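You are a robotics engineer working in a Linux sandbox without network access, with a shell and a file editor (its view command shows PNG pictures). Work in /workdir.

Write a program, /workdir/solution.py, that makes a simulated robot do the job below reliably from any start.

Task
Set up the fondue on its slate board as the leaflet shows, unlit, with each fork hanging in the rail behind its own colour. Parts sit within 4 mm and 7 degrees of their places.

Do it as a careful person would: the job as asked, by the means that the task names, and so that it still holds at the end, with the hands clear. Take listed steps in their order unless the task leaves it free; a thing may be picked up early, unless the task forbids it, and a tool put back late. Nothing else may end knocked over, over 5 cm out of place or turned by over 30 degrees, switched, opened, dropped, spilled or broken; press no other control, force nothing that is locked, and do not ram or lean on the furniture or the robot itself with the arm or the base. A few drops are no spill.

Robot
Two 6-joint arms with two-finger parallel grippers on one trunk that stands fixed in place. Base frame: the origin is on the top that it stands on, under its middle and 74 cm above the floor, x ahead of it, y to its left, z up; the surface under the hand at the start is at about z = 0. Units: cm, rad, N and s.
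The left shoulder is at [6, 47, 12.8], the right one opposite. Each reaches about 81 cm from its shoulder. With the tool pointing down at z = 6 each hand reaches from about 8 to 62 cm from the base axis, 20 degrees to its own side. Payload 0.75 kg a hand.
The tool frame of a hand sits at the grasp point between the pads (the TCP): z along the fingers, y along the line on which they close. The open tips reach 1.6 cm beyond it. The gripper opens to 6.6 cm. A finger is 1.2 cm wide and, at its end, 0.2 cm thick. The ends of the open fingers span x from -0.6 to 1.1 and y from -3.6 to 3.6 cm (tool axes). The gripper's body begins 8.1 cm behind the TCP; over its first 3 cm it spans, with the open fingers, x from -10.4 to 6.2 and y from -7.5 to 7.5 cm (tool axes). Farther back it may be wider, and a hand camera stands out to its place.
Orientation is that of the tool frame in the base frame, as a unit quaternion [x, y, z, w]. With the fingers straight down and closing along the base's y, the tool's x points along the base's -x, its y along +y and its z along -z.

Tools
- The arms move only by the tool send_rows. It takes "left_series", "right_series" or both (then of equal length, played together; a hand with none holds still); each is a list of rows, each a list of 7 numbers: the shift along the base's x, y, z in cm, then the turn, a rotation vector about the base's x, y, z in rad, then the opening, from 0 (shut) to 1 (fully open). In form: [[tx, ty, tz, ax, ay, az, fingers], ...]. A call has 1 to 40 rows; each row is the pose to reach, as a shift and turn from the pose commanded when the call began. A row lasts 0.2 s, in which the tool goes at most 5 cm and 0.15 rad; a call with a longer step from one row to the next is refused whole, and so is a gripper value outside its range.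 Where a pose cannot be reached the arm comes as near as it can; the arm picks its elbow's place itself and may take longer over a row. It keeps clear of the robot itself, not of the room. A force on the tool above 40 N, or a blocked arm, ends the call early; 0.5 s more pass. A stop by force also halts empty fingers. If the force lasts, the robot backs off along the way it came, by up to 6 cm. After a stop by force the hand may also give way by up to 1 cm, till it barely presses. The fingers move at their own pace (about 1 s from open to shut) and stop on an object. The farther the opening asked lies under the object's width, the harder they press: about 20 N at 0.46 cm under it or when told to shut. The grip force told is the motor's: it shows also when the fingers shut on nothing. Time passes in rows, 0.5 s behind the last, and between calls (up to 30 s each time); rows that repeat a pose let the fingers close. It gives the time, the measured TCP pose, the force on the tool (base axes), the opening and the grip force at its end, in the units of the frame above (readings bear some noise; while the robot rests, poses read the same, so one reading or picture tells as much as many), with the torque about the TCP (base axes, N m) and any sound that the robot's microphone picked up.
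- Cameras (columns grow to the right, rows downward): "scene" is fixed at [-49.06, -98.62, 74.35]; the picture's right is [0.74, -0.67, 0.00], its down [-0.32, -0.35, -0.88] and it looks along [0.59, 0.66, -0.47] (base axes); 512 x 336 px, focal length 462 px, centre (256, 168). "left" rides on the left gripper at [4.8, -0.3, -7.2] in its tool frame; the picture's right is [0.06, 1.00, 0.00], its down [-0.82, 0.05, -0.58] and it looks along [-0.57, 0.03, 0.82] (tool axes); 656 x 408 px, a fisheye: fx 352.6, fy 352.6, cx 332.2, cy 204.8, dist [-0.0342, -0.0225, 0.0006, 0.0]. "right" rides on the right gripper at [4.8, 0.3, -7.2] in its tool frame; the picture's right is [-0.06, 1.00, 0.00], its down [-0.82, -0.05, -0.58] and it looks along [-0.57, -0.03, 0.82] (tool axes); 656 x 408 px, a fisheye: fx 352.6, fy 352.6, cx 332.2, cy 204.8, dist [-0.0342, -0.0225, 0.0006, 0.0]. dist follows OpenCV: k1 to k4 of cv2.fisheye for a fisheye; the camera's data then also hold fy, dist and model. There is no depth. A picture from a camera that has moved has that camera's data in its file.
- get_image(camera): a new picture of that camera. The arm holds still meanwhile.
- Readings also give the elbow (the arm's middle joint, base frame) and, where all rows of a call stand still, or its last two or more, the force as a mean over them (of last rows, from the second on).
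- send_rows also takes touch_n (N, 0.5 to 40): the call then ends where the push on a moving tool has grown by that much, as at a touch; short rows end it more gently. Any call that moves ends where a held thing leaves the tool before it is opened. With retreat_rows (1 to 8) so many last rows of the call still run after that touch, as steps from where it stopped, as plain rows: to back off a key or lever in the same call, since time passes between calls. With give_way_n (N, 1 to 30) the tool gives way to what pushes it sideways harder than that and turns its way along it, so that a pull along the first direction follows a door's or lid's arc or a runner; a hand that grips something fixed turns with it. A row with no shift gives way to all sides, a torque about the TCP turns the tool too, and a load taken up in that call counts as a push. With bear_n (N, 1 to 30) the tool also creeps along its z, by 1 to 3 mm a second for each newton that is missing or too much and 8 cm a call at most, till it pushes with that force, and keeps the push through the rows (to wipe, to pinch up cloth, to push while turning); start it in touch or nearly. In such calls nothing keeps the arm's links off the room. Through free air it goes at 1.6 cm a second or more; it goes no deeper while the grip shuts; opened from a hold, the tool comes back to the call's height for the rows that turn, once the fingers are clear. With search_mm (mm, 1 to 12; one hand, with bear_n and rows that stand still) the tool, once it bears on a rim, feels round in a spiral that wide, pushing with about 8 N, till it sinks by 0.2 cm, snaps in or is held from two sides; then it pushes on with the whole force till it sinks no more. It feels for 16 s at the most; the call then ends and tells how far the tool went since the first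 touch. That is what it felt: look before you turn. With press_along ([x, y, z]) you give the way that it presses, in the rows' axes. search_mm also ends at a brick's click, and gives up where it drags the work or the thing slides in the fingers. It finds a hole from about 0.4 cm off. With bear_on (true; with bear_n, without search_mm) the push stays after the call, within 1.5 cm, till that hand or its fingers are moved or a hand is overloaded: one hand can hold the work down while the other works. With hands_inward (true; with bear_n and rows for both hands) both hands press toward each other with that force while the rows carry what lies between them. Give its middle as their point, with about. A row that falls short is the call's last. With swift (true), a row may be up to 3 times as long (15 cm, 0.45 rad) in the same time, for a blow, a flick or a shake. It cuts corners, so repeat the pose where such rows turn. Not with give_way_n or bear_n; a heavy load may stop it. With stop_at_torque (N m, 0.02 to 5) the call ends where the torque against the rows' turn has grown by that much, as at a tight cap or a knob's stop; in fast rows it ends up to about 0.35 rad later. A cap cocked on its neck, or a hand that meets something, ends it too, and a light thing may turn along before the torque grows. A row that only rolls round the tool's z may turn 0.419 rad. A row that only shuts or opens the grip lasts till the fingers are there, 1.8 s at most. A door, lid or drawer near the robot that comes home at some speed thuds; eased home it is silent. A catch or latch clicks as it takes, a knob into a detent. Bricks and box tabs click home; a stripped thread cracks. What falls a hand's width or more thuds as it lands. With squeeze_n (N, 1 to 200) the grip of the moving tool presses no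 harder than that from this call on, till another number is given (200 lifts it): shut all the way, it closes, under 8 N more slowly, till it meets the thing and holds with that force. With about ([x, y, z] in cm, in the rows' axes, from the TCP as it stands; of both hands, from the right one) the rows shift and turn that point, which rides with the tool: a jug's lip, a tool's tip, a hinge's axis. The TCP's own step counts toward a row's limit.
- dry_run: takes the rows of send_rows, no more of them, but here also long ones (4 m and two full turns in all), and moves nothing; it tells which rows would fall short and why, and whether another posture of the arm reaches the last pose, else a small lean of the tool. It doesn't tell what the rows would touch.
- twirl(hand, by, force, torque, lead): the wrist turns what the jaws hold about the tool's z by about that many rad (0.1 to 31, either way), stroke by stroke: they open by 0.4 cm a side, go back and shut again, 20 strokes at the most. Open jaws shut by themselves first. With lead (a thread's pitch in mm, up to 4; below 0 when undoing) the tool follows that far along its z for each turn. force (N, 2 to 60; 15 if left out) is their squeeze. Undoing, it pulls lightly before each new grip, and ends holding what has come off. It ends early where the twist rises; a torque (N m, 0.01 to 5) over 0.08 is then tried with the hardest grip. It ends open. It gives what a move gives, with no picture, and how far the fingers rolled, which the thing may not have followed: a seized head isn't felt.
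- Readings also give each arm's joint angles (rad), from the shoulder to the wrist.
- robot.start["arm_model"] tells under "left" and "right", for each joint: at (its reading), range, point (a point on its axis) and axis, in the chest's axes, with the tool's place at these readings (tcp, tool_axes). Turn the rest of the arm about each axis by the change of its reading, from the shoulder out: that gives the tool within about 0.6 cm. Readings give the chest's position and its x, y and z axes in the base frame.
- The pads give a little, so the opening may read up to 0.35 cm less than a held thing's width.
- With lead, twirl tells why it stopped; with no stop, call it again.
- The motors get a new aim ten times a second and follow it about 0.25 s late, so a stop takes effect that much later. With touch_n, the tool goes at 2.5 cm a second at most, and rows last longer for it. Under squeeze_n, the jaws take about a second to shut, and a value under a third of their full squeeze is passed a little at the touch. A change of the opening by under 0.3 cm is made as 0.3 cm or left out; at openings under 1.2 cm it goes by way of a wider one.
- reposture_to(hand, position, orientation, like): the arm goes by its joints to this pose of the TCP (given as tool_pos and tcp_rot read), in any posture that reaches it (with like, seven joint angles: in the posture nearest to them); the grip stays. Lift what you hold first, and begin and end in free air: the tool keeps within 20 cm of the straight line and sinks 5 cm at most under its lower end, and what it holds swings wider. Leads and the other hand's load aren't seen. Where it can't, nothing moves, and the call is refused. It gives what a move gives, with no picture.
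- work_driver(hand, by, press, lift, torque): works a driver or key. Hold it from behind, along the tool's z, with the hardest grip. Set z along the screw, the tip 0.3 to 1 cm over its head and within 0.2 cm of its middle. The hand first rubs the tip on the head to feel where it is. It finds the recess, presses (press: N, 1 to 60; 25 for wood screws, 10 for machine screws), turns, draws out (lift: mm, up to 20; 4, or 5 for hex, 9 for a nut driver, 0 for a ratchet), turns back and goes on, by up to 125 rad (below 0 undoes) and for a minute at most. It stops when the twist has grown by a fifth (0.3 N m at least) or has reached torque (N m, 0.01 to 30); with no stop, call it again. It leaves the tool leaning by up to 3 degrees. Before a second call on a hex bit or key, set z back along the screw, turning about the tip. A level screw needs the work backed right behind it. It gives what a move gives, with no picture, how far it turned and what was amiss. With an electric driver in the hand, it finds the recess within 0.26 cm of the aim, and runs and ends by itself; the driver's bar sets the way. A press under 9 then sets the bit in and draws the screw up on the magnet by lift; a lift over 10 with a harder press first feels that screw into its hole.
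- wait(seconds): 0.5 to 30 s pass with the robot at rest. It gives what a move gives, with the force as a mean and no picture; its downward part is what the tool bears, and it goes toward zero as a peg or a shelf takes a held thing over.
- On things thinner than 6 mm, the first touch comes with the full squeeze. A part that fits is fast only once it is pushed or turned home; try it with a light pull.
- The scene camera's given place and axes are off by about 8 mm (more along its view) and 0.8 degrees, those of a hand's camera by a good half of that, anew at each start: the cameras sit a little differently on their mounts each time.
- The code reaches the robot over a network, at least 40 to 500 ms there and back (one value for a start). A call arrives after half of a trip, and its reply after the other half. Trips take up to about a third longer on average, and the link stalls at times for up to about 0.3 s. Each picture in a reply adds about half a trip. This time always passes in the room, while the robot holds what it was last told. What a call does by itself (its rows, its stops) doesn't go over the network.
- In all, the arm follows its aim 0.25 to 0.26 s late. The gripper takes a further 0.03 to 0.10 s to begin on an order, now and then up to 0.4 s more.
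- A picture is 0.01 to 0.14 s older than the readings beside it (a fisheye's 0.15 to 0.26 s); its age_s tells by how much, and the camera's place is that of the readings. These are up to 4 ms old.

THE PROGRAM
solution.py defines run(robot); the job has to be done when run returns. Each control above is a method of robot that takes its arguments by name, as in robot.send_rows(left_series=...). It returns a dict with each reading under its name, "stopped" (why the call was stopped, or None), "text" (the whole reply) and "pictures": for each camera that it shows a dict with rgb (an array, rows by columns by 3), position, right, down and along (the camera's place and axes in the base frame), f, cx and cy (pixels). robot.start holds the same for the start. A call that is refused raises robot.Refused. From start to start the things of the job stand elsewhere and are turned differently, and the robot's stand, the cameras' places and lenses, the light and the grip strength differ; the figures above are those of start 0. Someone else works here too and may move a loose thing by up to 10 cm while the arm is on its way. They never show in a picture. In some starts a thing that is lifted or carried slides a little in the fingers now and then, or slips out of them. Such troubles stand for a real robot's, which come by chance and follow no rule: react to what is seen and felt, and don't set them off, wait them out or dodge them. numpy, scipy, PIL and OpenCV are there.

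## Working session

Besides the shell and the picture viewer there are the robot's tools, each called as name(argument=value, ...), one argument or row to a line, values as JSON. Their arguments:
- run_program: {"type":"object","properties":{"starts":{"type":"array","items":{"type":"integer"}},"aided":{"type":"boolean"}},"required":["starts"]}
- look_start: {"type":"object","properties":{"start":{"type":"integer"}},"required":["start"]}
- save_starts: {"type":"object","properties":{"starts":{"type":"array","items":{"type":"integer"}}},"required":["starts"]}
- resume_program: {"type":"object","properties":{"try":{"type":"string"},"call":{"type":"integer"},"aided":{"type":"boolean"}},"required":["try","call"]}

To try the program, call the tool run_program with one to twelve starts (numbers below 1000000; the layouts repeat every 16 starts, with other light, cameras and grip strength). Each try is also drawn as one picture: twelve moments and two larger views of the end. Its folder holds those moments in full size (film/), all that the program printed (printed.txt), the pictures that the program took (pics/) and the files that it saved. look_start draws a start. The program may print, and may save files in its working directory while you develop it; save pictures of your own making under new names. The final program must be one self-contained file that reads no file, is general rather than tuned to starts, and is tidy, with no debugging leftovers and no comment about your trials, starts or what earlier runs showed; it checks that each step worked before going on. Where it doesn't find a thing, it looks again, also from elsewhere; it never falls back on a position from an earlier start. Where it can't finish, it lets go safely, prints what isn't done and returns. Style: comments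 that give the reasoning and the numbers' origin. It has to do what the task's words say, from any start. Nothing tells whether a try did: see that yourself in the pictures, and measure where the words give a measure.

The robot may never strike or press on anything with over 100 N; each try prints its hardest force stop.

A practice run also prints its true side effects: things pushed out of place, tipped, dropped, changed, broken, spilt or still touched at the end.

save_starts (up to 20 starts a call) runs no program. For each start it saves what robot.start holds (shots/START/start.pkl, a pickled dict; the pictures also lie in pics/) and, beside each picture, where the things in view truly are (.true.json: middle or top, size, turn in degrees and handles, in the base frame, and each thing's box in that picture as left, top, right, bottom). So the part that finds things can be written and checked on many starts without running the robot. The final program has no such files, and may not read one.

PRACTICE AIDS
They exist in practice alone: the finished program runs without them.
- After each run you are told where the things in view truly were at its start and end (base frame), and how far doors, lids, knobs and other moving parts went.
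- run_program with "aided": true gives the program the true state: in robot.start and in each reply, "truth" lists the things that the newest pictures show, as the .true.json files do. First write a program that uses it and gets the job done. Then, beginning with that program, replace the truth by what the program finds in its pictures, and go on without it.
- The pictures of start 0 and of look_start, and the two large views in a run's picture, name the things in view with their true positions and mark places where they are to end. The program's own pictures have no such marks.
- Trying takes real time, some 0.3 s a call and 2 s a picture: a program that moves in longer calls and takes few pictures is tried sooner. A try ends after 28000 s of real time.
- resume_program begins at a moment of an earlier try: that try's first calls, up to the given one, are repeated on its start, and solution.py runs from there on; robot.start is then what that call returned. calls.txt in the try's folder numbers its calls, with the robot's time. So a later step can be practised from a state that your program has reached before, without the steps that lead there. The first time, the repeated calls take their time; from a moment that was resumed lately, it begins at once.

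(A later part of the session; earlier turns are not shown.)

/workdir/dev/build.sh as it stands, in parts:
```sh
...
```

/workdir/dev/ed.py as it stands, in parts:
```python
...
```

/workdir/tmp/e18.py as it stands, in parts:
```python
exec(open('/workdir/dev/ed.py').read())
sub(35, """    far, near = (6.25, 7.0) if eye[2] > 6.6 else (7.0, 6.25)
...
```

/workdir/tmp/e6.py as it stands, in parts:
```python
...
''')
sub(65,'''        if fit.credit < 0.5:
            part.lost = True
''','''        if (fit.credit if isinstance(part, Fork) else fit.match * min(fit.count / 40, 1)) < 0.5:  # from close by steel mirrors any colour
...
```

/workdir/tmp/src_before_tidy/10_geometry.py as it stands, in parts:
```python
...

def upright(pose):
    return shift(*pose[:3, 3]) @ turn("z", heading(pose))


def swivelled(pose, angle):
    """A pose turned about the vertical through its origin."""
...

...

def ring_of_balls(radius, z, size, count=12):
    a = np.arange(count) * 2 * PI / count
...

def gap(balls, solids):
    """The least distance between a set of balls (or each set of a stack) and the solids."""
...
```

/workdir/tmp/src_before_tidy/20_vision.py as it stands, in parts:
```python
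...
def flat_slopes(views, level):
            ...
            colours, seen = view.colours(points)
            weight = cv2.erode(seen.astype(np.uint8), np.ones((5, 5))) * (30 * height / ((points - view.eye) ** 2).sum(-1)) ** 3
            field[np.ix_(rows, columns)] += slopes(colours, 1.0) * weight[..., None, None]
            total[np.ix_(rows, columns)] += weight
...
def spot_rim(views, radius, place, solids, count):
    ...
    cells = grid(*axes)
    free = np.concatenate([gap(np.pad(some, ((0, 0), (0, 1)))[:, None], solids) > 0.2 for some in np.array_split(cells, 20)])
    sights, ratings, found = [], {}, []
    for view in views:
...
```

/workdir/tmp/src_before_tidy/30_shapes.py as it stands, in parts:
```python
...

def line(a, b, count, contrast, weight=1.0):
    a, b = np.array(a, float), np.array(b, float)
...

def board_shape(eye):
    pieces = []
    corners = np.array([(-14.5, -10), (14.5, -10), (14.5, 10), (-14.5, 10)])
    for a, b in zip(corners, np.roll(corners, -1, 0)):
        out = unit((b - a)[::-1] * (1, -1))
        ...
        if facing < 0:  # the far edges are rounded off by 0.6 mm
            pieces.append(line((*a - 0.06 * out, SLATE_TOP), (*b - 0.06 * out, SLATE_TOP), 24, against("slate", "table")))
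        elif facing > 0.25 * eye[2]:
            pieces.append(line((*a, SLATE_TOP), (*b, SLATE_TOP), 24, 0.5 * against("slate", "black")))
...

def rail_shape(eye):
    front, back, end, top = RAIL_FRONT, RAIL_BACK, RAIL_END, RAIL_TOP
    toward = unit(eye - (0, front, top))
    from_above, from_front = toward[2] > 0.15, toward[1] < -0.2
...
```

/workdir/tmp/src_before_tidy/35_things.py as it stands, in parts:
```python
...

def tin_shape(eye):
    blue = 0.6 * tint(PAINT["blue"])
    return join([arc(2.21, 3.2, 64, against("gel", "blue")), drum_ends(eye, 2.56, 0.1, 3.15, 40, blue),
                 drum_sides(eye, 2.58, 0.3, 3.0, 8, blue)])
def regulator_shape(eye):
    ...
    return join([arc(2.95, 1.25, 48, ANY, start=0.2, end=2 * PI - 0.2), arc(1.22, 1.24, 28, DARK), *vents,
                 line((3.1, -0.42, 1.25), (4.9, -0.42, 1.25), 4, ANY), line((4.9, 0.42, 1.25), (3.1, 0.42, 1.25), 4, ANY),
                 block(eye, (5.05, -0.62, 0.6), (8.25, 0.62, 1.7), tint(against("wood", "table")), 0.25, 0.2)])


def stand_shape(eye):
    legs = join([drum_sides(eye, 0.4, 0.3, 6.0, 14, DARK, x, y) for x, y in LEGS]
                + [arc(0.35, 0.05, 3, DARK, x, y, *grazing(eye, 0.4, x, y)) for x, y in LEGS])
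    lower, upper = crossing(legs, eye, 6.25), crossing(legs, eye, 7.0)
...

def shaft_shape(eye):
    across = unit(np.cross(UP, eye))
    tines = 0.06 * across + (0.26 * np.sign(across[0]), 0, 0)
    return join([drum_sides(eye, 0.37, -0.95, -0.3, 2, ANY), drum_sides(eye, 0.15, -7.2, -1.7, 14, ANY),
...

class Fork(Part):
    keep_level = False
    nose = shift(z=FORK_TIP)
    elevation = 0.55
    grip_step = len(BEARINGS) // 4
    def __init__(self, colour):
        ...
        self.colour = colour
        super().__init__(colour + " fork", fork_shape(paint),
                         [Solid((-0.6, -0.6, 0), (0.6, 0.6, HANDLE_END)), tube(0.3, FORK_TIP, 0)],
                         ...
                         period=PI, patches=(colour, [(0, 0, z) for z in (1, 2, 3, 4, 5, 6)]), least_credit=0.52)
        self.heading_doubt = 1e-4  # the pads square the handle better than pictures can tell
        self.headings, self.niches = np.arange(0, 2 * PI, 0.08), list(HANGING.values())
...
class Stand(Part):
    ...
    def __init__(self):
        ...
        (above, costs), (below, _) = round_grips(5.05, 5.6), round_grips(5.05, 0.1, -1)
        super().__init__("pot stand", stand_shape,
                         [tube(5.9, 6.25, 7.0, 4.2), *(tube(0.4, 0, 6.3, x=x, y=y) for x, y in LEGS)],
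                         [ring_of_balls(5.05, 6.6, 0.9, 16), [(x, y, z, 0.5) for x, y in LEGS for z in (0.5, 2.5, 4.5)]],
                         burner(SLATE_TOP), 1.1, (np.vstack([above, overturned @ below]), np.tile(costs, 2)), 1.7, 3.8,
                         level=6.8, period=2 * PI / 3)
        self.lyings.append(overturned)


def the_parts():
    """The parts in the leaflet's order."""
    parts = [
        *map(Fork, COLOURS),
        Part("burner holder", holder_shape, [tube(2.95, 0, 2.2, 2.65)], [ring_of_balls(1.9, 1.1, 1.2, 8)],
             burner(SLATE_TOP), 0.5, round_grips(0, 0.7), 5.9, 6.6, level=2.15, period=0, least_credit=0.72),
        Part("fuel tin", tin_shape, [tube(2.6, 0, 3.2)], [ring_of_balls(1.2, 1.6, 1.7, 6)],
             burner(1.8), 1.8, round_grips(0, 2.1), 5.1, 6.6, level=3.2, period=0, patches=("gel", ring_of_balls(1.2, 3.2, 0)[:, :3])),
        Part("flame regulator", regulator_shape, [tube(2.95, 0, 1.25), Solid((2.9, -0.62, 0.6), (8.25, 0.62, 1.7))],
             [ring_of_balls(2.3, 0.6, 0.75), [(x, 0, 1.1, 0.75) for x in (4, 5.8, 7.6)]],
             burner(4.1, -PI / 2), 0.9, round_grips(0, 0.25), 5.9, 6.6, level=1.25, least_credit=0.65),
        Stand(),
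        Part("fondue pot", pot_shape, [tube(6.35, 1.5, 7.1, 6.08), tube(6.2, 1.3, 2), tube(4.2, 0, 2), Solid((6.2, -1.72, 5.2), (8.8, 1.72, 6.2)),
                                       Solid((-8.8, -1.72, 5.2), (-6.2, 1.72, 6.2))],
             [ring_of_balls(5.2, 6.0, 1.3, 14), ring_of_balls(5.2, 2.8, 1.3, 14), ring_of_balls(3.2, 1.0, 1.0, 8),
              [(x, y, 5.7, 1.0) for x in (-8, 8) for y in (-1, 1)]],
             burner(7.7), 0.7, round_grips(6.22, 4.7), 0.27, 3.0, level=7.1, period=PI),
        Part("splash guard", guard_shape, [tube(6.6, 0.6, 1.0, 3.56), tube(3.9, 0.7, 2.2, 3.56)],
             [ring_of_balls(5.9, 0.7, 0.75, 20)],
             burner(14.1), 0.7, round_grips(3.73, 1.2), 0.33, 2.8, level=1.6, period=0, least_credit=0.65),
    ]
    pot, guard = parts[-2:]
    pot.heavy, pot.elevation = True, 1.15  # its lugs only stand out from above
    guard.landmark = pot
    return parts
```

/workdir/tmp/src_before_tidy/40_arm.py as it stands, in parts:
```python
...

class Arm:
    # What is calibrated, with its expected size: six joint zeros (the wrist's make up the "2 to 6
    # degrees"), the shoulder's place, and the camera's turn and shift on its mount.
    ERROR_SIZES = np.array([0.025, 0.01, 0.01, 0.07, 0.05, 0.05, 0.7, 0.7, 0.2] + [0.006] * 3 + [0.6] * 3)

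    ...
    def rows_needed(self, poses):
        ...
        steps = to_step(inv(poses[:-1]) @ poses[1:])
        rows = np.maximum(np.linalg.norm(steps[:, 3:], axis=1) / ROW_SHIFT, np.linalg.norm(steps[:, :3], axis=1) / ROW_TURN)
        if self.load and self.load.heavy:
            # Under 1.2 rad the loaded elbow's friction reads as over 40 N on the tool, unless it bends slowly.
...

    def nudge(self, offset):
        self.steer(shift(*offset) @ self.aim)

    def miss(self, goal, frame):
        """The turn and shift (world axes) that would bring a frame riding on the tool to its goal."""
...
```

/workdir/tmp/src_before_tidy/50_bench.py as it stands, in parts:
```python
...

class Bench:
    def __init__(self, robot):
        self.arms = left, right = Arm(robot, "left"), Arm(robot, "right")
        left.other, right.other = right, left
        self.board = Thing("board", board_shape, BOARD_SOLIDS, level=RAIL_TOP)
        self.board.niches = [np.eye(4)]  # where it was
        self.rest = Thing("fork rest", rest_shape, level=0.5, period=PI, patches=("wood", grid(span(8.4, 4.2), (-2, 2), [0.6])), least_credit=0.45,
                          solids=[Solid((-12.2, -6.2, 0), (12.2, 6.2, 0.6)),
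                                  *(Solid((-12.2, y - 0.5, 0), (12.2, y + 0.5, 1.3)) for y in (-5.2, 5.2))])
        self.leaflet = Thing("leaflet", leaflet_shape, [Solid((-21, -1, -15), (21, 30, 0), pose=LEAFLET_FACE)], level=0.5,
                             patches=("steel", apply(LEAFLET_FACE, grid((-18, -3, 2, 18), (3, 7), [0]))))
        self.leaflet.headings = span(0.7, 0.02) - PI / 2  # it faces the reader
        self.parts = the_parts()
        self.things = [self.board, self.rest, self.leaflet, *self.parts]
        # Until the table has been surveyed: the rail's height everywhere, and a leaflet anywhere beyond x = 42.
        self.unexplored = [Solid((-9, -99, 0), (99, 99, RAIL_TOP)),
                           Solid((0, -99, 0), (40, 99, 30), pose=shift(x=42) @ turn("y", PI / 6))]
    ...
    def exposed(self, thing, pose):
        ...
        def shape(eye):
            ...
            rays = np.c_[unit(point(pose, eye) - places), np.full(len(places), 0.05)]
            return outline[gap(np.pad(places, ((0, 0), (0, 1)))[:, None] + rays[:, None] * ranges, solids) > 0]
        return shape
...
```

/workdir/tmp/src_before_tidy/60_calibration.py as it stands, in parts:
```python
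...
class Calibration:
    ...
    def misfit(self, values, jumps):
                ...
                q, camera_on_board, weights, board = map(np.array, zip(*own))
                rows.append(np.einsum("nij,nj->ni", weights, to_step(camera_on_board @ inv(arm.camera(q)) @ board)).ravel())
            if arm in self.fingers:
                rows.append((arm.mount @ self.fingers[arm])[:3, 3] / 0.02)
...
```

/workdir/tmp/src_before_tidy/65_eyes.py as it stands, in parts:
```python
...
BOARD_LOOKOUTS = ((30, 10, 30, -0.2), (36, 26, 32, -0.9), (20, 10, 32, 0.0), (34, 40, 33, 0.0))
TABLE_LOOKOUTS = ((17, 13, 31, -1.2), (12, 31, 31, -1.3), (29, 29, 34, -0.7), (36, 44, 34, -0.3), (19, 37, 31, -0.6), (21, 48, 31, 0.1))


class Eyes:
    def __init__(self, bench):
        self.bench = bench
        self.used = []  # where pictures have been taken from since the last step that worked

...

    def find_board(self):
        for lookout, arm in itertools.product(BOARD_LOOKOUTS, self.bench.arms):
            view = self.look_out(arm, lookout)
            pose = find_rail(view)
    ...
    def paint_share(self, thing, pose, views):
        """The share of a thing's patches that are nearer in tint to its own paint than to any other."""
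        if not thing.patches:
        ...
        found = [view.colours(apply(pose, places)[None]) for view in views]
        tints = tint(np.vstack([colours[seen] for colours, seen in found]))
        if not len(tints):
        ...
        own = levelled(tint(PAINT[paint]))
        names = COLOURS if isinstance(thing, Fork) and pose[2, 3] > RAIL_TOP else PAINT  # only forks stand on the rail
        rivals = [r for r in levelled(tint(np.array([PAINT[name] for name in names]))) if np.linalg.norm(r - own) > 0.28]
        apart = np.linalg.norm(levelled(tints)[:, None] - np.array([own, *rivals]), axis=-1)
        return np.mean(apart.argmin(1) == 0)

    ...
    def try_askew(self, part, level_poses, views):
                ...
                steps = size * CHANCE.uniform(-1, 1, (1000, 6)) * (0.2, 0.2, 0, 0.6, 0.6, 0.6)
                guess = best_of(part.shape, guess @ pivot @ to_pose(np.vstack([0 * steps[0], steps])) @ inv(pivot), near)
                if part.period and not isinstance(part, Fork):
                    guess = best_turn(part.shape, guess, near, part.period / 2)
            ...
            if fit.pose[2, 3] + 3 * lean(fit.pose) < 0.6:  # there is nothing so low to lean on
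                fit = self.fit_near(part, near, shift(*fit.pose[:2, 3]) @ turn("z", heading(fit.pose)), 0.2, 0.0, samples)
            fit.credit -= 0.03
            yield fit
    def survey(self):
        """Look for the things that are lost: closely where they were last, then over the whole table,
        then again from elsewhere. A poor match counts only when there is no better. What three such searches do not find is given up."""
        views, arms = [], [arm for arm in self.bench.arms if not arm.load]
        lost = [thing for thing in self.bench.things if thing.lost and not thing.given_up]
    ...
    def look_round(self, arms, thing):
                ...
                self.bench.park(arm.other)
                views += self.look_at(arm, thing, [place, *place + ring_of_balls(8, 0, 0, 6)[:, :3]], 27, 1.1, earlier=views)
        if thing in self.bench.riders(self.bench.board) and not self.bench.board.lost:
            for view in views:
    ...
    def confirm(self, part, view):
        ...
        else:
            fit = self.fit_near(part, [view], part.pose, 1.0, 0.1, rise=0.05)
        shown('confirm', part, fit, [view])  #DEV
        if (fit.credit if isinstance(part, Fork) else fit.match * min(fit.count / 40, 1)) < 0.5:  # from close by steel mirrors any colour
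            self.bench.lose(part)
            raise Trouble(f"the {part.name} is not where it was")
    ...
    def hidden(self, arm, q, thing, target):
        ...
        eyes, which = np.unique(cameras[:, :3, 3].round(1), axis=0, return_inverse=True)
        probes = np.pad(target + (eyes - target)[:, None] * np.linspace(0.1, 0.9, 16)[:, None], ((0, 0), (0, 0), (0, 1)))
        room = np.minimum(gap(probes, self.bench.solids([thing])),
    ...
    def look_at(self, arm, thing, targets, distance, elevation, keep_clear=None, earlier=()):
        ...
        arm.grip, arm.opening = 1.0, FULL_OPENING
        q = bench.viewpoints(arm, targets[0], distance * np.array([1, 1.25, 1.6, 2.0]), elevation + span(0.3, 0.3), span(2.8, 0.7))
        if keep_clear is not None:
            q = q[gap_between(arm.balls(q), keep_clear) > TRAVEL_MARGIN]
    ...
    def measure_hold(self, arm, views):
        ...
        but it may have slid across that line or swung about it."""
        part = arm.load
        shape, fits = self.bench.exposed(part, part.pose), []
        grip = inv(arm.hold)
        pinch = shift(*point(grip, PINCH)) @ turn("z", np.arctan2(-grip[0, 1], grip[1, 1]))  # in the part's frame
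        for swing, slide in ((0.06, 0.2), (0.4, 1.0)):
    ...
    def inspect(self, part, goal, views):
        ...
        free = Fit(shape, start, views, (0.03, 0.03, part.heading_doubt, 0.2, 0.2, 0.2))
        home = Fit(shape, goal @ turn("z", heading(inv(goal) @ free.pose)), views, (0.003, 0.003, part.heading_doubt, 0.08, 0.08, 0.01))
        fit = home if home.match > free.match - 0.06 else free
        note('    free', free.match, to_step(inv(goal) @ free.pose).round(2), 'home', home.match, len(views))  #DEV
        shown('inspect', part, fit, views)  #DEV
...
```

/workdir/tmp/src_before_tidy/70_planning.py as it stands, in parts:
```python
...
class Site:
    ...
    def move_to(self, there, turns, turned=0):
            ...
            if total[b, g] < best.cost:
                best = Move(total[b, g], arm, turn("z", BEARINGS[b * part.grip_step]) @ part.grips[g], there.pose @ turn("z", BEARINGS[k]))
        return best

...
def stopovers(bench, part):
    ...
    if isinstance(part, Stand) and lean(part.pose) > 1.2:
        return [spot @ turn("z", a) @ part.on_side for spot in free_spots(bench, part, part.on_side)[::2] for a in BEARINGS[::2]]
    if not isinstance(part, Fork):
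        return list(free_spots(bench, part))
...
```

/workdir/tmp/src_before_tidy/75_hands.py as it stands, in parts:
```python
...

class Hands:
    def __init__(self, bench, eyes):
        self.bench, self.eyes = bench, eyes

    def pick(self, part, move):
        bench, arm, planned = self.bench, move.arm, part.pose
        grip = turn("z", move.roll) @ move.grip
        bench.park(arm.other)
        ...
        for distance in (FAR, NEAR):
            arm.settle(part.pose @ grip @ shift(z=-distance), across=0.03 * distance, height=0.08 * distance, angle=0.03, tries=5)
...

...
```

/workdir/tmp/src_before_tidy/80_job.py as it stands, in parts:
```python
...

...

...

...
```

```bash
cd /workdir && grep -n "upright(\|nudge(" dev/*.py tmp/x_*.py | cut -c1-120 | head; python3 - <<'E'
exec(open('/workdir/dev/ed.py').read())
between(10,'def upright(pose):','def swivelled','')
between(40,'    def nudge(self, offset):','    def miss(','')

sub(20,'''            weight = cv2.erode(seen.astype(np.uint8), np.ones((5, 5))) * (30 * height / ((points - view.eye) ** 2).sum(-1)) ** 3
''','''            merit = (30 * height / ((points - view.eye) ** 2).sum(-1)) ** 3
            weight = cv2.erode(seen.astype(np.uint8), np.ones((5, 5))) * merit
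''')
sub(20,'''    free = np.concatenate([gap(np.pad(some, ((0, 0), (0, 1)))[:, None], solids) > 0.2 for some in np.array_split(cells, 20)])
''','''    free = np.concatenate([gap(as_balls(some)[:, None], solids) > 0.2 for some in np.array_split(cells, 20)])
''')
sub(10,'''def ring_of_balls(''','''def as_balls(points):
    return np.concatenate([points, np.zeros_like(points[..., :1])], -1)


def ring_of_balls(''')
sub(10,'''def gap(balls, solids):''','''def ring_of_points(radius, z, count=12):
    return ring_of_balls(radius, z, 0.0, count)[:, :3]


def gap(balls, solids):''')
sub(50,'''gap(np.pad(places, ((0, 0), (0, 1)))[:, None] + rays''','''gap(as_balls(places)[:, None] + rays''')
sub(65,'''np.pad(target + (eyes - target)[:, None] * np.linspace(0.1, 0.9, 16)[:, None], ((0, 0), (0, 0), (0, 1)))''',
 '''as_balls(target + (eyes - target)[:, None] * np.linspace(0.1, 0.9, 16)[:, None])''')

sub(30,'''def board_shape(eye):
    pieces = []
''','''def board_shape(eye):
    """The slate's top edges, the burner's ring, the three sockets, the rail's posts and the rail."""
    pieces = []
''')
sub(30,'''            pieces.append(line((*a - 0.06 * out, SLATE_TOP), (*b - 0.06 * out, SLATE_TOP), 24, against("slate", "table")))
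''','''            a, b = a - 0.06 * out, b - 0.06 * out
            pieces.append(line((*a, SLATE_TOP), (*b, SLATE_TOP), 24, against("slate", "table")))
''')
sub(30,'''def rail_shape(eye):
''','''def rail_shape(eye):
    """The wooden bar with its six holes, and the colour marks that wrap round its front edge."""
''')

sub(35,'''                 line((3.1, -0.42, 1.25), (4.9, -0.42, 1.25), 4, ANY), line((4.9, 0.42, 1.25), (3.1, 0.42, 1.25), 4, ANY),
''','''                 line((3.1, -0.42, 1.25), (4.9, -0.42, 1.25), 4, ANY),
                 line((4.9, 0.42, 1.25), (3.1, 0.42, 1.25), 4, ANY),
''')
sub(35,'''                         burner(SLATE_TOP), 1.1, (np.vstack([above, overturned @ below]), np.tile(costs, 2)), 1.7, 3.8,
                         level=6.8, period=2 * PI / 3)
''','''                         seat=burner(SLATE_TOP), depth=1.1, grips=grips, width=1.7, opening=3.8,
                         level=6.8, period=2 * PI / 3)
''')
sub(35,'''        super().__init__("pot stand", stand_shape,
                         [tube(5.9, 6.25, 7.0, 4.2), *(tube(0.4, 0, 6.3, x=x, y=y) for x, y in LEGS)],
                         [ring_of_balls(5.05, 6.6, 0.9, 16), [(x, y, z, 0.5) for x, y in LEGS for z in (0.5, 2.5, 4.5)]],
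''','''        grips = np.vstack([above, overturned @ below]), np.tile(costs, 2)
        super().__init__("pot stand", stand_shape,
                         solids=[tube(5.9, 6.25, 7.0, 4.2), *(tube(0.4, 0, 6.3, x=x, y=y) for x, y in LEGS)],
                         balls=[ring_of_balls(5.05, 6.6, 0.9, 16),
                                [(x, y, z, 0.5) for x, y in LEGS for z in (0.5, 2.5, 4.5)]],
''')
between(35,'''        super().__init__(colour + " fork"''','''        self.heading_doubt = 1e-4''','''        heights = np.linspace(FORK_TIP + 0.4, HANDLE_END - 0.5, 12)
        super().__init__(colour + " fork", fork_shape(paint),
                         solids=[Solid((-0.6, -0.6, 0), (0.6, 0.6, HANDLE_END)), tube(0.3, FORK_TIP, 0)],
                         balls=[(0, 0, z, 0.7 if z > 0 else 0.4) for z in heights],
                         seat=HANGING[colour], depth=-FORK_TIP - 0.2, grips=fork_grips(), width=1.2, opening=3.0,
                         period=PI, patches=(colour, [(0, 0, z) for z in (1, 2, 3, 4, 5, 6)]), least_credit=0.52)
''')
between(35,'''def the_parts():''',None,'''def the_parts():
    """The parts in the leaflet's order."""
    holder = Part("burner holder", holder_shape,
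                  solids=[tube(2.95, 0, 2.2, 2.65)], balls=[ring_of_balls(1.9, 1.1, 1.2, 8)],
                  seat=burner(SLATE_TOP), depth=0.5, grips=round_grips(0, 0.7), width=5.9, opening=6.6,
                  level=2.15, period=0, least_credit=0.72)
    tin = Part("fuel tin", tin_shape,
               solids=[tube(2.6, 0, 3.2)], balls=[ring_of_balls(1.2, 1.6, 1.7, 6)],
               seat=burner(1.8), depth=1.8, grips=round_grips(0, 2.1), width=5.1, opening=6.6,
               level=3.2, period=0, patches=("gel", ring_of_points(1.2, 3.2)))
    regulator = Part("flame regulator", regulator_shape,
                     solids=[tube(2.95, 0, 1.25), Solid((2.9, -0.62, 0.6), (8.25, 0.62, 1.7))],
                     balls=[ring_of_balls(2.3, 0.6, 0.75), [(x, 0, 1.1, 0.75) for x in (4, 5.8, 7.6)]],
                     seat=burner(4.1, -PI / 2), depth=0.9, grips=round_grips(0, 0.25), width=5.9, opening=6.6,
                     level=1.25, least_credit=0.65)
    pot = Part("fondue pot", pot_shape,
               solids=[tube(6.35, 1.5, 7.1, 6.08), tube(6.2, 1.3, 2), tube(4.2, 0, 2),
                       Solid((6.2, -1.72, 5.2), (8.8, 1.72, 6.2)), Solid((-8.8, -1.72, 5.2), (-6.2, 1.72, 6.2))],
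               balls=[ring_of_balls(5.2, 6.0, 1.3, 14), ring_of_balls(5.2, 2.8, 1.3, 14),
                      ring_of_balls(3.2, 1.0, 1.0, 8), [(x, y, 5.7, 1.0) for x in (-8, 8) for y in (-1, 1)]],
               seat=burner(7.7), depth=0.7, grips=round_grips(6.22, 4.7), width=0.27, opening=3.0,
               level=7.1, period=PI)
    pot.heavy, pot.elevation = True, 1.15  # its lugs only stand out from above
    guard = Part("splash guard", guard_shape,
                 solids=[tube(6.6, 0.6, 1.0, 3.56), tube(3.9, 0.7, 2.2, 3.56)],
                 balls=[ring_of_balls(5.9, 0.7, 0.75, 20)],
                 seat=burner(14.1), depth=0.7, grips=round_grips(3.73, 1.2), width=0.33, opening=2.8,
                 level=1.6, period=0, least_credit=0.65)
    guard.landmark = pot
    return [*map(Fork, COLOURS), holder, tin, regulator, Stand(), pot, guard]


''')
sub(35,'''def stand_shape(eye):
''','''def stand_shape(eye):
    """A black ring on three legs."""
''')
sub(35,'''def tin_shape(eye):
''','''def tin_shape(eye):
    """A blue tin, open, with pale gel in it."""
''')
sub(35,'''def shaft_shape(eye):
''','''def shaft_shape(eye):
    """A fork's steel: ferrule, shaft and tines."""
''')
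sub(35,'''class Fork(Part):
''','''class Fork(Part):
    """It is known by its handle's colour, and hangs by that handle with its tines through the rail."""

''')

sub(40,'''        rows = np.maximum(np.linalg.norm(steps[:, 3:], axis=1) / ROW_SHIFT, np.linalg.norm(steps[:, :3], axis=1) / ROW_TURN)
''','''        rows = (np.linalg.norm(steps.reshape(-1, 2, 3), axis=-1) / (ROW_TURN, ROW_SHIFT)).max(1)
''')
sub(40,'''class Arm:
''','''class Arm:
    """Reading and command are the robot's own poses; tool and aim are the true ones, after calibration."""

''')

between(50,'''class Bench:''','''        self.leaflet.headings''','''class Bench:
    """What is known of the table: the arms, the things and their poses."""

    def __init__(self, robot):
        self.arms = left, right = Arm(robot, "left"), Arm(robot, "right")
        left.other, right.other = right, left
        self.board = Thing("board", board_shape, BOARD_SOLIDS, level=RAIL_TOP)
        self.board.niches = [np.eye(4)]  # where it was
        self.rest = Thing("fork rest", rest_shape,
                          solids=[Solid((-12.2, -6.2, 0), (12.2, 6.2, 0.6)),
                                  *(Solid((-12.2, y - 0.5, 0), (12.2, y + 0.5, 1.3)) for y in (-5.2, 5.2))],
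                          level=0.5, period=PI, patches=("wood", grid(span(8.4, 4.2), (-2, 2), [0.6])),
                          least_credit=0.45)
        self.leaflet = Thing("leaflet", leaflet_shape, solids=[Solid((-21, -1, -15), (21, 30, 0), pose=LEAFLET_FACE)],
                             level=0.5, patches=("steel", apply(LEAFLET_FACE, grid((-18, -3, 2, 18), (3, 7), [0]))))
''')

sub(60,'''                rows.append(np.einsum("nij,nj->ni", weights, to_step(camera_on_board @ inv(arm.camera(q)) @ board)).ravel())
''','''                unexplained = to_step(camera_on_board @ inv(arm.camera(q)) @ board)
                rows.append(np.einsum("nij,nj->ni", weights, unexplained).ravel())
''')

sub(65,'''(36, 44, 34, -0.3), (19, 37, 31, -0.6), (21, 48, 31, 0.1))''','''(36, 44, 34, -0.3),
                  (19, 37, 31, -0.6), (21, 48, 31, 0.1))''')
sub(65,'''class Eyes:
''','''class Eyes:
    """Takes the hand cameras where they are needed, and turns their pictures into poses."""

''')
sub(65,'''    def find_board(self):
''','''    def find_board(self):
        """Place the board roughly, with arms that are not calibrated yet. Returns the picture that shows it."""
''')
sub(65,'''        rivals = [r for r in levelled(tint(np.array([PAINT[name] for name in names]))) if np.linalg.norm(r - own) > 0.28]
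        apart = np.linalg.norm(levelled(tints)[:, None] - np.array([own, *rivals]), axis=-1)
''','''        own = hue(PAINT[paint])
        rivals = [hue(PAINT[name]) for name in names if np.linalg.norm(hue(PAINT[name]) - own) > 0.28]
        apart = np.linalg.norm(hues[:, None] - np.array([own, *rivals]), axis=-1)
''')
between(65,'''        tints = tint(np.vstack([colours[seen]''','''        names = COLOURS if''','''        hues = hue(np.vstack([colours[seen] for colours, seen in found]))
        if not len(hues):
            return 0.0
''')
sub(65,'nearer in tint to its own paint','nearer in hue to its own paint')
sub(30,'''def line(a, b, count''','''def hue(log_colour):
    """A tint with its strength levelled, since gloss and shade change a paint's saturation most."""
    return tint(log_colour) / (np.linalg.norm(tint(log_colour), axis=-1, keepdims=True) + 0.15)


def line(a, b, count''')
sub(65,'''                guess = best_of(part.shape, guess @ pivot @ to_pose(np.vstack([0 * steps[0], steps])) @ inv(pivot), near)
''','''                steps = np.vstack([np.zeros(6), steps])
                guess = best_of(part.shape, guess @ pivot @ to_pose(steps) @ inv(pivot), near)
''')
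sub(65,'''                fit = self.fit_near(part, near, shift(*fit.pose[:2, 3]) @ turn("z", heading(fit.pose)), 0.2, 0.0, samples)
''','''                on_table = shift(*fit.pose[:2, 3]) @ turn("z", heading(fit.pose))
                fit = self.fit_near(part, near, on_table, 0.2, 0.0, samples)
''')
sub(65,'''        then again from elsewhere. A poor match counts only when there is no better. What three such searches do not find is given up."""''',
'''        then again from elsewhere. A poor match counts only when there is no better. What three such
        searches do not find is given up."""''')
sub(65,'''                views += self.look_at(arm, thing, [place, *place + ring_of_balls(8, 0, 0, 6)[:, :3]], 27, 1.1, earlier=views)
''','''                views += self.look_at(arm, thing, [place, *place + ring_of_points(8, 0, 6)], 27, 1.1, earlier=views)
''')
sub(65,'''            fit = self.fit_near(part, [view], part.pose, 1.0, 0.1, rise=0.05)
''','''            fit = self.fit_near(part, [view], part.pose, 1.0, 0.1, rise=0.05)
        if not isinstance(part, Fork):  # from close by steel mirrors any colour, so only the edges count
            fit.credit = fit.match * min(fit.count / 40, 1)
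''')
sub(65,'''        if (fit.credit if isinstance(part, Fork) else fit.match * min(fit.count / 40, 1)) < 0.5:  # from close by steel mirrors any colour
''','''        if fit.credit < 0.5:
''')
sub(65,'''        q = bench.viewpoints(arm, targets[0], distance * np.array([1, 1.25, 1.6, 2.0]), elevation + span(0.3, 0.3), span(2.8, 0.7))
''','''        q = bench.viewpoints(arm, targets[0], distances=distance * np.array([1, 1.25, 1.6, 2.0]),
                             elevations=elevation + span(0.3, 0.3), rolls=span(2.8, 0.7))
''')
sub(65,'''        home = Fit(shape, goal @ turn("z", heading(inv(goal) @ free.pose)), views, (0.003, 0.003, part.heading_doubt, 0.08, 0.08, 0.01))
''','''        home = Fit(shape, goal @ turn("z", heading(inv(goal) @ free.pose)), views,
                   (0.003, 0.003, part.heading_doubt, 0.08, 0.08, 0.01))
''')

sub(70,'''                best = Move(total[b, g], arm, turn("z", BEARINGS[b * part.grip_step]) @ part.grips[g], there.pose @ turn("z", BEARINGS[k]))
''','''                grip = turn("z", BEARINGS[b * part.grip_step]) @ part.grips[g]
                best = Move(total[b, g], arm, grip, there.pose @ turn("z", BEARINGS[k]))
''')
sub(70,'''        return [spot @ turn("z", a) @ part.on_side for spot in free_spots(bench, part, part.on_side)[::2] for a in BEARINGS[::2]]
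''','''        spots = free_spots(bench, part, part.on_side)[::2]
        return [spot @ turn("z", a) @ part.on_side for spot in spots for a in BEARINGS[::2]]
''')

sub(75,'''class Hands:
''','''class Hands:
    """One hand carries a part while the other is parked or looks on."""

''')
sub(75,'''    def pick(self, part, move):
''','''    def pick(self, part, move):
        """Close in with two looks on the way, grip, check the grip by its width, and lift the part clear."""
''')
sub(75,'''            arm.settle(part.pose @ grip @ shift(z=-distance), across=0.03 * distance, height=0.08 * distance, angle=0.03, tries=5)
''','''            arm.settle(part.pose @ grip @ shift(z=-distance),
                       across=0.03 * distance, height=0.08 * distance, angle=0.03, tries=5)
''')
sub(75,'''        arm.hold[1, 3] -= point(arm.hold @ move.grip, PINCH)[1]
''','''        arm.hold[1, 3] -= point(arm.hold @ move.grip, PINCH)[1]  # the closing fingers have centred it
''')
between(75,'''        bulk = np.vstack([arm.balls(arm.chain.joints(goal''','''        views = []
        for taken''','''        bulk = np.vstack(arm.balls(arm.chain.joints(goal @ inv(arm.hold) @ shift(z=(0, -NEAR))), part.opening))
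        if isinstance(part, Fork):  # the rail round its hole, and its whole length
            distance, targets = 17, [*apply(goal, [2 * UP, 0.3 * UP, *ring_of_points(2.5, 0.3, 3)]),
                                     *apply(part.pose, np.outer((-5, 0, 6), UP))]
        else:
            radius = np.hypot(*part.balls[0, :2]) + 2
            distance = 16 + radius
            targets = apply(part.pose, [part.level * UP, *ring_of_points(radius, part.level - 1.2, 8)])
''')
sub(75,'''            arm.settle(shift(z=depth + 1.2) @ goal @ part.nose, arm.hold @ part.nose, across=0.2, height=0.4, angle=0.03, tries=5)
''','''            arm.settle(shift(z=1.2) @ entry, arm.hold @ part.nose, across=0.2, height=0.4, angle=0.03, tries=5)
''')
sub(75,'''            arm.settle(shift(z=depth + 0.35) @ goal @ part.nose, arm.hold @ part.nose, across=0.05, height=0.15, tries=8)
''','''            arm.settle(shift(z=0.35) @ entry, arm.hold @ part.nose, across=0.05, height=0.15, tries=8)
''')
sub(75,'''        part = arm.load
        for _ in range(8):
''','''        part = arm.load
        entry = shift(z=depth) @ goal @ part.nose
        for _ in range(8):
''')
sub(75,'''    def place(self, arm, goal):
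''','''    def place(self, arm, goal):
        """Carry the load to a seat or a stopover, set it down, let go, and look whether it stands as it should."""
''')
sub(80,'''        right_shoulder = self.bench.arms[1].chain.shoulder
        self.forks.sort(key=lambda fork: -np.linalg.norm(point(self.bench.board.pose, fork.seat[:3, 3]) - right_shoulder))
        for fork in 2 * self.forks:
            self.install(fork)
        all(self.install(part) for part in self.stack)
''','''        shoulder = point(inv(self.bench.board.pose), self.bench.arms[1].chain.shoulder)
        self.forks.sort(key=lambda fork: -np.linalg.norm(fork.seat[:3, 3] - shoulder))
        for fork in 2 * self.forks:  # one that has failed gets another turn when the others are out of its way
            self.install(fork)
        for part in self.stack:
            if not self.install(part):
                break
''')
sub(80,'''class Job:
''','''class Job:
    """Takes the parts in turn, and starts a step anew, with a fresh look, whenever it has failed."""

''')
sub(80,'''    def install(self, part):
''','''    def install(self, part):
        """Move a part until it is seated, and return whether it is. Either way the hands end empty."""
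''')
E
dev/build.sh final && awk 'length > 120 && !/#DEV$/ {print FILENAME":"FNR": "length}' src/*.py
```

```text
2115 solution.py
```

```bash
cd /workdir && python3 - <<'E'
exec(open('/workdir/dev/ed.py').read())
sub(80,'''        except Trouble as trouble:
            print''','''        except (Trouble, ValueError) as trouble:  # the latter comes from a fit that has nothing to go on
            print''')
E
dev/build.sh dev && cat dev/t_survey.py | head -40 && OMP_NUM_THREADS=1 timeout 550 python3 dev/t_survey.py "021*" 2>&1 | tail -20
```

```text
2210 solution.py
__name__='x'
exec(open('/workdir/dev/state.py').read())
for d in sorted(glob.glob('runs/'+sys.argv[1])):
    R,b,T=state(d); k=min(R.L['checkpoints']); old={n:t.pose for n,t in T.items()}
    idx=[i for i,v in enumerate(R.V) if v['call']<=k]
    first=min(min(f['views']) for f in R.L['fits'] if f['what'].startswith('search'))
    idx=idx[-12:] if idx[-1]-first<12 else idx[-20:-8]
    views=[R.view(i) for i in idx]; e=Eyes(b); res={}
    shown=lambda w,t,f,v,quiet=0: res.__setitem__(t.name,f.credit)
    for t in b.things[1:]: t.pose,t.lost=None,True
    flats={}; t0=time.time()
    for t in sorted(b.things[1:],key=lambda t:t.least_credit): e.search(t,views,flats)
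    print(d[5:],f'{time.time()-t0:.0f}s',*[f"{t.name[:2]}{100*res.get(t.name,0):.0f}"+('LOST' if t.lost else 'NEW' if old[t.name] is None else '' if np.linalg.norm((t.pose-old[t.name])[:3,3])<.4 else f'({np.linalg.norm((t.pose-old[t.name])[:3,3]):.1f})') for t in b.things[1:]])
021_start17 13s fo71 le95 re75 ye75 gr84 bl94 wh94 pu81 bu93 fu96 fl89 po98 fo87 sp99
021_start18 13s fo72 le96 re82 ye83 gr90 bl93 wh95 pu93 bu92 fu98 fl92 po97 fo81 sp96
021_start19 14s fo64 le92 re74 ye87 gr81 bl96 wh96 pu89 bu88 fu99 fl87 po96 fo79 sp97
021_start21 17s fo68 le89 re86 ye78 gr62 bl87 wh89 pu83 bu95 fu94 fl97 po96 fo92 sp100
021_start22 15s fo68 le39LOST re81 ye84 gr86 bl87 wh98 pu89 bu91 fu96 fl90 po97 fo88 sp98
021_start23 14s fo64 le96 re86 ye81 gr81 bl87 wh96 pu87 bu94 fu99 fl90 po97 fo87 sp99
```

```bash
cd /workdir && grep -n "leaflet" runs/021_start22/notes.txt | cut -c1-150; python3 - <<'E'
import pickle,glob,numpy as np
for d in sorted(glob.glob('/workdir/runs/02*')+glob.glob('/workdir/runs/01[5-9]*')):
    try: L=pickle.load(open(d+'/log.pkl','rb'))
    except Exception as e: continue
    f=[(i,round(f['credit'] or 0,2),f['pose'][:2,3].round(0).tolist()) for i,f in enumerate(L.get('fits',[])) if f['name']=='leaflet']
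    if f: print(d[-11:],f)
E
```

```text
2:[93 v27 157s]   search leaflet#1 147 0.93 0.39 turn [0.0, 0.0, -0.0] nose [0.0, 0.0, 0.0]
/015_start1 [(1, np.float64(0.86), [59.0, -32.0])]
015_start13 [(1, np.float64(0.99), [48.0, -40.0])]
/015_start2 [(1, np.float64(0.96), [52.0, -40.0])]
/015_start3 [(1, np.float64(0.76), [55.0, -33.0])]
/016_start4 [(1, np.float64(0.9), [57.0, -38.0])]
/016_start5 [(1, np.float64(0.79), [54.0, -30.0])]
/016_start6 [(1, np.float64(0.93), [56.0, -36.0])]
/016_start7 [(1, np.float64(0.97), [44.0, -34.0])]
/016_start8 [(1, np.float64(0.97), [49.0, -35.0])]
/016_start9 [(1, np.float64(0.78), [57.0, -23.0])]
019_start10 [(1, np.float64(0.94), [60.0, -26.0])]
019_start11 [(1, np.float64(0.78), [54.0, -23.0])]
019_start12 [(1, np.float64(0.94), [55.0, -38.0])]
019_start14 [(1, np.float64(0.93), [58.0, -36.0])]
019_start15 [(1, np.float64(0.97), [49.0, -30.0])]
019_start16 [(1, np.float64(0.85), [60.0, -33.0])]
020_start11 [(1, np.float64(0.75), [54.0, -23.0])]
020_start14 [(1, np.float64(0.92), [58.0, -36.0])]
020_start16 [(1, np.float64(0.86), [61.0, -33.0])]
020_start20 [(1, np.float64(0.89), [57.0, -38.0])]
021_start17 [(1, np.float64(0.95), [60.0, -32.0])]
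021_start18 [(1, np.float64(0.96), [52.0, -40.0])]
021_start19 [(1, np.float64(0.92), [55.0, -33.0])]
021_start21 [(1, np.float64(0.89), [54.0, -30.0])]
021_start22 [(1, np.float64(0.39), [56.0, -36.0])]
021_start23 [(1, np.float64(0.96), [45.0, -34.0])]
/022_start0 [(1, np.float64(0.85), [61.0, -32.0])]
/022_start1 [(1, np.float64(0.9), [60.0, -32.0])]
/022_start5 [(1, np.float64(0.79), [54.0, -30.0])]
/023_start0 [(1, np.float64(0.84), [61.0, -32.0])]
/023_start3 [(1, np.float64(0.6), [55.0, -33.0])]
/023_start6 [(1, np.float64(0.93), [56.0, -36.0])]
/023_start8 [(1, np.float64(0.98), [49.0, -35.0])]
/024_start0 [(1, np.float64(0.86), [61.0, -32.0])]
/024_start3 [(1, np.float64(0.75), [55.0, -33.0])]
/024_start6 [(1, np.float64(0.93), [56.0, -36.0])]
/024_start8 [(1, np.float64(0.98), [49.0, -35.0])]
/026_start0 [(1, np.float64(0.84), [61.0, -32.0])]
026_start12 [(1, np.float64(0.94), [55.0, -38.0])]
/026_start2 [(1, np.float64(0.97), [52.0, -40.0])]
/026_start8 [(1, np.float64(0.98), [49.0, -35.0])]
```

```bash
cd /workdir && cat > tmp/leaf.py <<'E'
__name__='x'
exec(open('/workdir/dev/state.py').read())
for d in sorted(glob.glob('runs/01[569]*')+glob.glob('runs/02[013]*')):
    try: R,b,T=state(d)
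    except Exception as e: print(d,'x'); continue
    f=[f for f in R.L['fits'] if f['name']=='leaflet'][0]
    views=[R.view(i) for i in f['views']]
    paint,places=b.leaflet.patches
    found=[v.colours(apply(f['pose'],places)[None]) for v in views]
    c=np.vstack([c[s] for c,s in found])
    near=[min(PAINT,key=lambda n:np.linalg.norm(hue(PAINT[n])-h))[:3] for h in hue(c)]
    print(d[5:],round(f['match'],2),(np.exp(np.median(c,0))-12).round(),hue(np.median(c,0)).round(2),dict(collections.Counter(near)))
print({n:hue(p).round(2).tolist() for n,p in PAINT.items()})
E
OMP_NUM_THREADS=1 python3 tmp/leaf.py
```

```text
015_start1 0.86 [202. 205. 205.] [-0.05  0.02  0.03] {'whi': 10}
015_start13 0.99 [171. 175. 175.] [-0.09  0.05  0.04] {'whi': 13}
015_start2 0.96 [143. 149. 151.] [-0.15  0.05  0.1 ] {'ste': 2, 'whi': 9}
015_start3 0.91 [115. 125. 122.] [-0.2   0.16  0.05] {'tab': 5, 'ste': 4, 'whi': 1}
016_start4 0.9 [145. 151. 149.] [-0.12  0.1   0.02] {'ste': 6, 'whi': 3, 'woo': 1}
016_start5 0.79 [156. 158. 154.] [ 0.01  0.07 -0.08] {'whi': 11}
016_start6 0.93 [119. 124. 120.] [-0.08  0.13 -0.05] {'whi': 9, 'woo': 1}
016_start7 0.97 [170. 172. 167.] [ 0.    0.08 -0.08] {'whi': 13}
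016_start8 0.97 [143. 149. 149.] [-0.15  0.08  0.07] {'whi': 12}
016_start9 0.93 [105. 113. 111.] [-0.21  0.13  0.07] {'tab': 6, 'whi': 4, 'ste': 2}
019_start10 0.94 [161. 165. 160.] [-0.03  0.09 -0.06] {'whi': 11, 'woo': 1}
019_start11 0.78 [121. 126. 123.] [-0.11  0.12 -0.01] {'ste': 2, 'whi': 7, 'woo': 1, 'tab': 2}
019_start12 0.94 [182. 179. 178.] [ 0.07 -0.01 -0.05] {'whi': 13}
019_start14 0.93 [117. 125. 126.] [-0.2   0.08  0.12] {'tab': 1, 'ste': 8, 'whi': 3}
019_start15 0.97 [173. 182. 184.] [-0.18  0.06  0.13] {'whi': 2, 'ste': 10}
019_start16 0.85 [178. 177. 172.] [ 0.08  0.04 -0.12] {'whi': 9}
020_start11 0.75 [112. 119. 117.] [-0.15  0.11  0.04] {'ste': 1, 'whi': 8, 'woo': 1, 'tab': 2}
020_start14 0.92 [123. 130. 131.] [-0.19  0.07  0.12] {'ste': 5, 'whi': 5, 'tab': 1}
020_start16 0.86 [174. 172. 167.] [ 0.09  0.03 -0.12] {'whi': 9}
020_start20 0.89 [155. 155. 150.] [ 0.06  0.04 -0.1 ] {'woo': 1, 'whi': 9}
021_start17 0.95 [159. 159. 156.] [ 0.03  0.04 -0.07] {'whi': 12}
021_start18 0.96 [155. 157. 147.] [ 0.06  0.12 -0.18] {'whi': 13}
021_start19 0.92 [137. 138. 132.] [ 0.06  0.08 -0.14] {'whi': 12}
021_start21 0.89 [149. 160. 163.] [-0.23  0.07  0.17] {'ste': 12}
021_start22 0.93 [131. 142. 140.] [-0.22  0.13  0.09] {'ste': 1, 'tab': 6, 'whi': 1}
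021_start23 0.96 [151. 150. 143.] [ 0.1   0.06 -0.16] {'whi': 11, 'woo': 1}
023_start0 0.84 [168. 173. 175.] [-0.12  0.03  0.09] {'whi': 14}
023_start3 0.91 [117. 126. 124.] [-0.19  0.14  0.05] {'tab': 6, 'ste': 4}
023_start6 0.93 [115. 120. 115.] [-0.07  0.15 -0.08] {'whi': 10}
023_start8 0.98 [143. 149. 149.] [-0.14  0.08  0.07] {'whi': 12}
{'table': [-0.32, 0.29, 0.03], 'slate': [-0.32, -0.13, 0.45], 'black': [-0.26, -0.12, 0.39], 'wood': [0.41, 0.09, -0.5], 'steel': [-0.12, -0.04, 0.16], 'gel': [-0.58, 0.13, 0.45], 'red': [0.7, -0.38, -0.32], 'yellow': [0.4, 0.29, -0.69], 'green': [-0.47, 0.62, -0.16], 'blue': [-0.59, -0.03, 0.61], 'white': [-0.1, -0.03, 0.13], 'purple': [0.11, -0.63, 0.51]}
```

```bash
cd /workdir && cat > tmp/leaf2.py <<'E'
__name__='x'
exec(open('/workdir/dev/state.py').read())
for d in sorted(glob.glob('runs/01[569]*')+glob.glob('runs/02[013]*')):
    R,b,T=state(d); k=min(R.L['checkpoints'])
    f=[f for f in R.L['fits'] if f['name']=='leaflet'][0]
    idx=[i for i,v in enumerate(R.V) if v['call']<=k]
    first=min(min(f['views']) for f in R.L['fits'] if f['what'].startswith('search'))
    idx=idx[-12:] if idx[-1]-first<12 else idx[-20:-8]
    views=[R.view(i) for i in idx]; e=Eyes(b); t=b.leaflet
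    for u in b.things[1:]: u.pose,u.lost=None,True
    gs=spot(t.shape,np.eye(4),0.5,t.headings,flat_slopes(views,0.5),8); t.patches=None
    print(d[5:],*[f"{x.credit:.2f}"+('*' if np.linalg.norm((x.pose-f['pose'])[:2,3])<1.5 else '') for x in e.try_out(t,gs,views)])
E
OMP_NUM_THREADS=1 python3 tmp/leaf2.py
```

```text
015_start1 0.91* 0.27 0.32 0.22 0.49 0.39 0.44 0.40
015_start13 0.99* 0.45 0.59 0.47 0.53 0.52 0.32 0.40
015_start2 0.96* 0.48 0.44 0.51 0.48 0.44 0.36 0.20
015_start3 0.91* 0.47 0.46 0.19 0.23 0.44 0.44 0.43
016_start4 0.90* 0.29 0.22 0.27 0.25 0.19 0.30 0.34
016_start5 0.79* 0.16 0.13 0.14 0.32 0.52 0.52 0.34
016_start6 0.93* 0.25 0.25 0.22 0.25 0.26 0.25 0.28
016_start7 0.97* 0.26 0.28 0.28 0.27 0.27 0.27 0.43
016_start8 0.97* 0.44 0.44 0.45 0.44 0.42 0.39 0.39
016_start9 0.93* 0.21 0.15 0.37 0.47 0.35 0.34 0.34
019_start10 0.94* 0.20 0.22 0.35 0.31 0.36 0.36 0.35
019_start11 0.78* 0.20 0.25 0.40 0.36 0.48 0.46 0.50
019_start12 0.94* 0.31 0.31 0.25 0.23 0.49 0.41 0.45
019_start14 0.93* 0.20 0.28 0.25 0.29 0.22 0.39 0.43
019_start15 0.95* 0.47 0.47 0.40 0.46 0.33 0.36 0.20
019_start16 0.82* 0.28 0.23 0.24 0.42 0.38 0.44 0.39
020_start11 0.75* 0.20 0.22 0.24 0.49 0.36 0.42 0.49
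020_start14 0.93* 0.41 0.20 0.20 0.21 0.20 0.43 0.22
020_start16 0.83* 0.31 0.24 0.26 0.42 0.45 0.41 0.25
020_start20 0.90* 0.18 0.24 0.17 0.35 0.36 0.45 0.39
021_start17 0.95* 0.20 0.31 0.27 0.24 0.40 0.41 0.39
021_start18 0.96* 0.50 0.36 0.36 0.53 0.50 0.44 0.33
021_start19 0.92* 0.49 0.20 0.17 0.26 0.15 0.23 0.24
021_start21 0.89* 0.17 0.17 0.25 0.29 0.51 0.48 0.47
021_start22 0.93* 0.22 0.37 0.22 0.17 0.26 0.27 0.45
021_start23 0.96* 0.53 0.56 0.24 0.46 0.46 0.32 0.39
023_start0 0.84* 0.20 0.23 0.25 0.18 0.45 0.38 0.56
023_start3 0.91* 0.50 0.24 0.24 0.19 0.22 0.24 0.44
023_start6 0.93* 0.22 0.24 0.27 0.48 0.38 0.50 0.48
023_start8 0.98* 0.46 0.49 0.43 0.42 0.48 0.37 0.39
```

```bash
cd /workdir && python3 - <<'E'
exec(open('/workdir/dev/ed.py').read())
sub(50,'''        self.leaflet = Thing("leaflet", leaflet_shape, solids=[Solid((-21, -1, -15), (21, 30, 0), pose=LEAFLET_FACE)],
                             level=0.5, patches=("steel", apply(LEAFLET_FACE, grid((-18, -3, 2, 18), (3, 7), [0]))))
''','''        self.leaflet = Thing("leaflet", leaflet_shape,
                             solids=[Solid((-21, -1, -15), (21, 30, 0), pose=LEAFLET_FACE)], level=0.5)
''')
E
dev/build.sh dev && grep -c "x_drop\|DROP" solution.py
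```

```text
2210 solution.py
0
```

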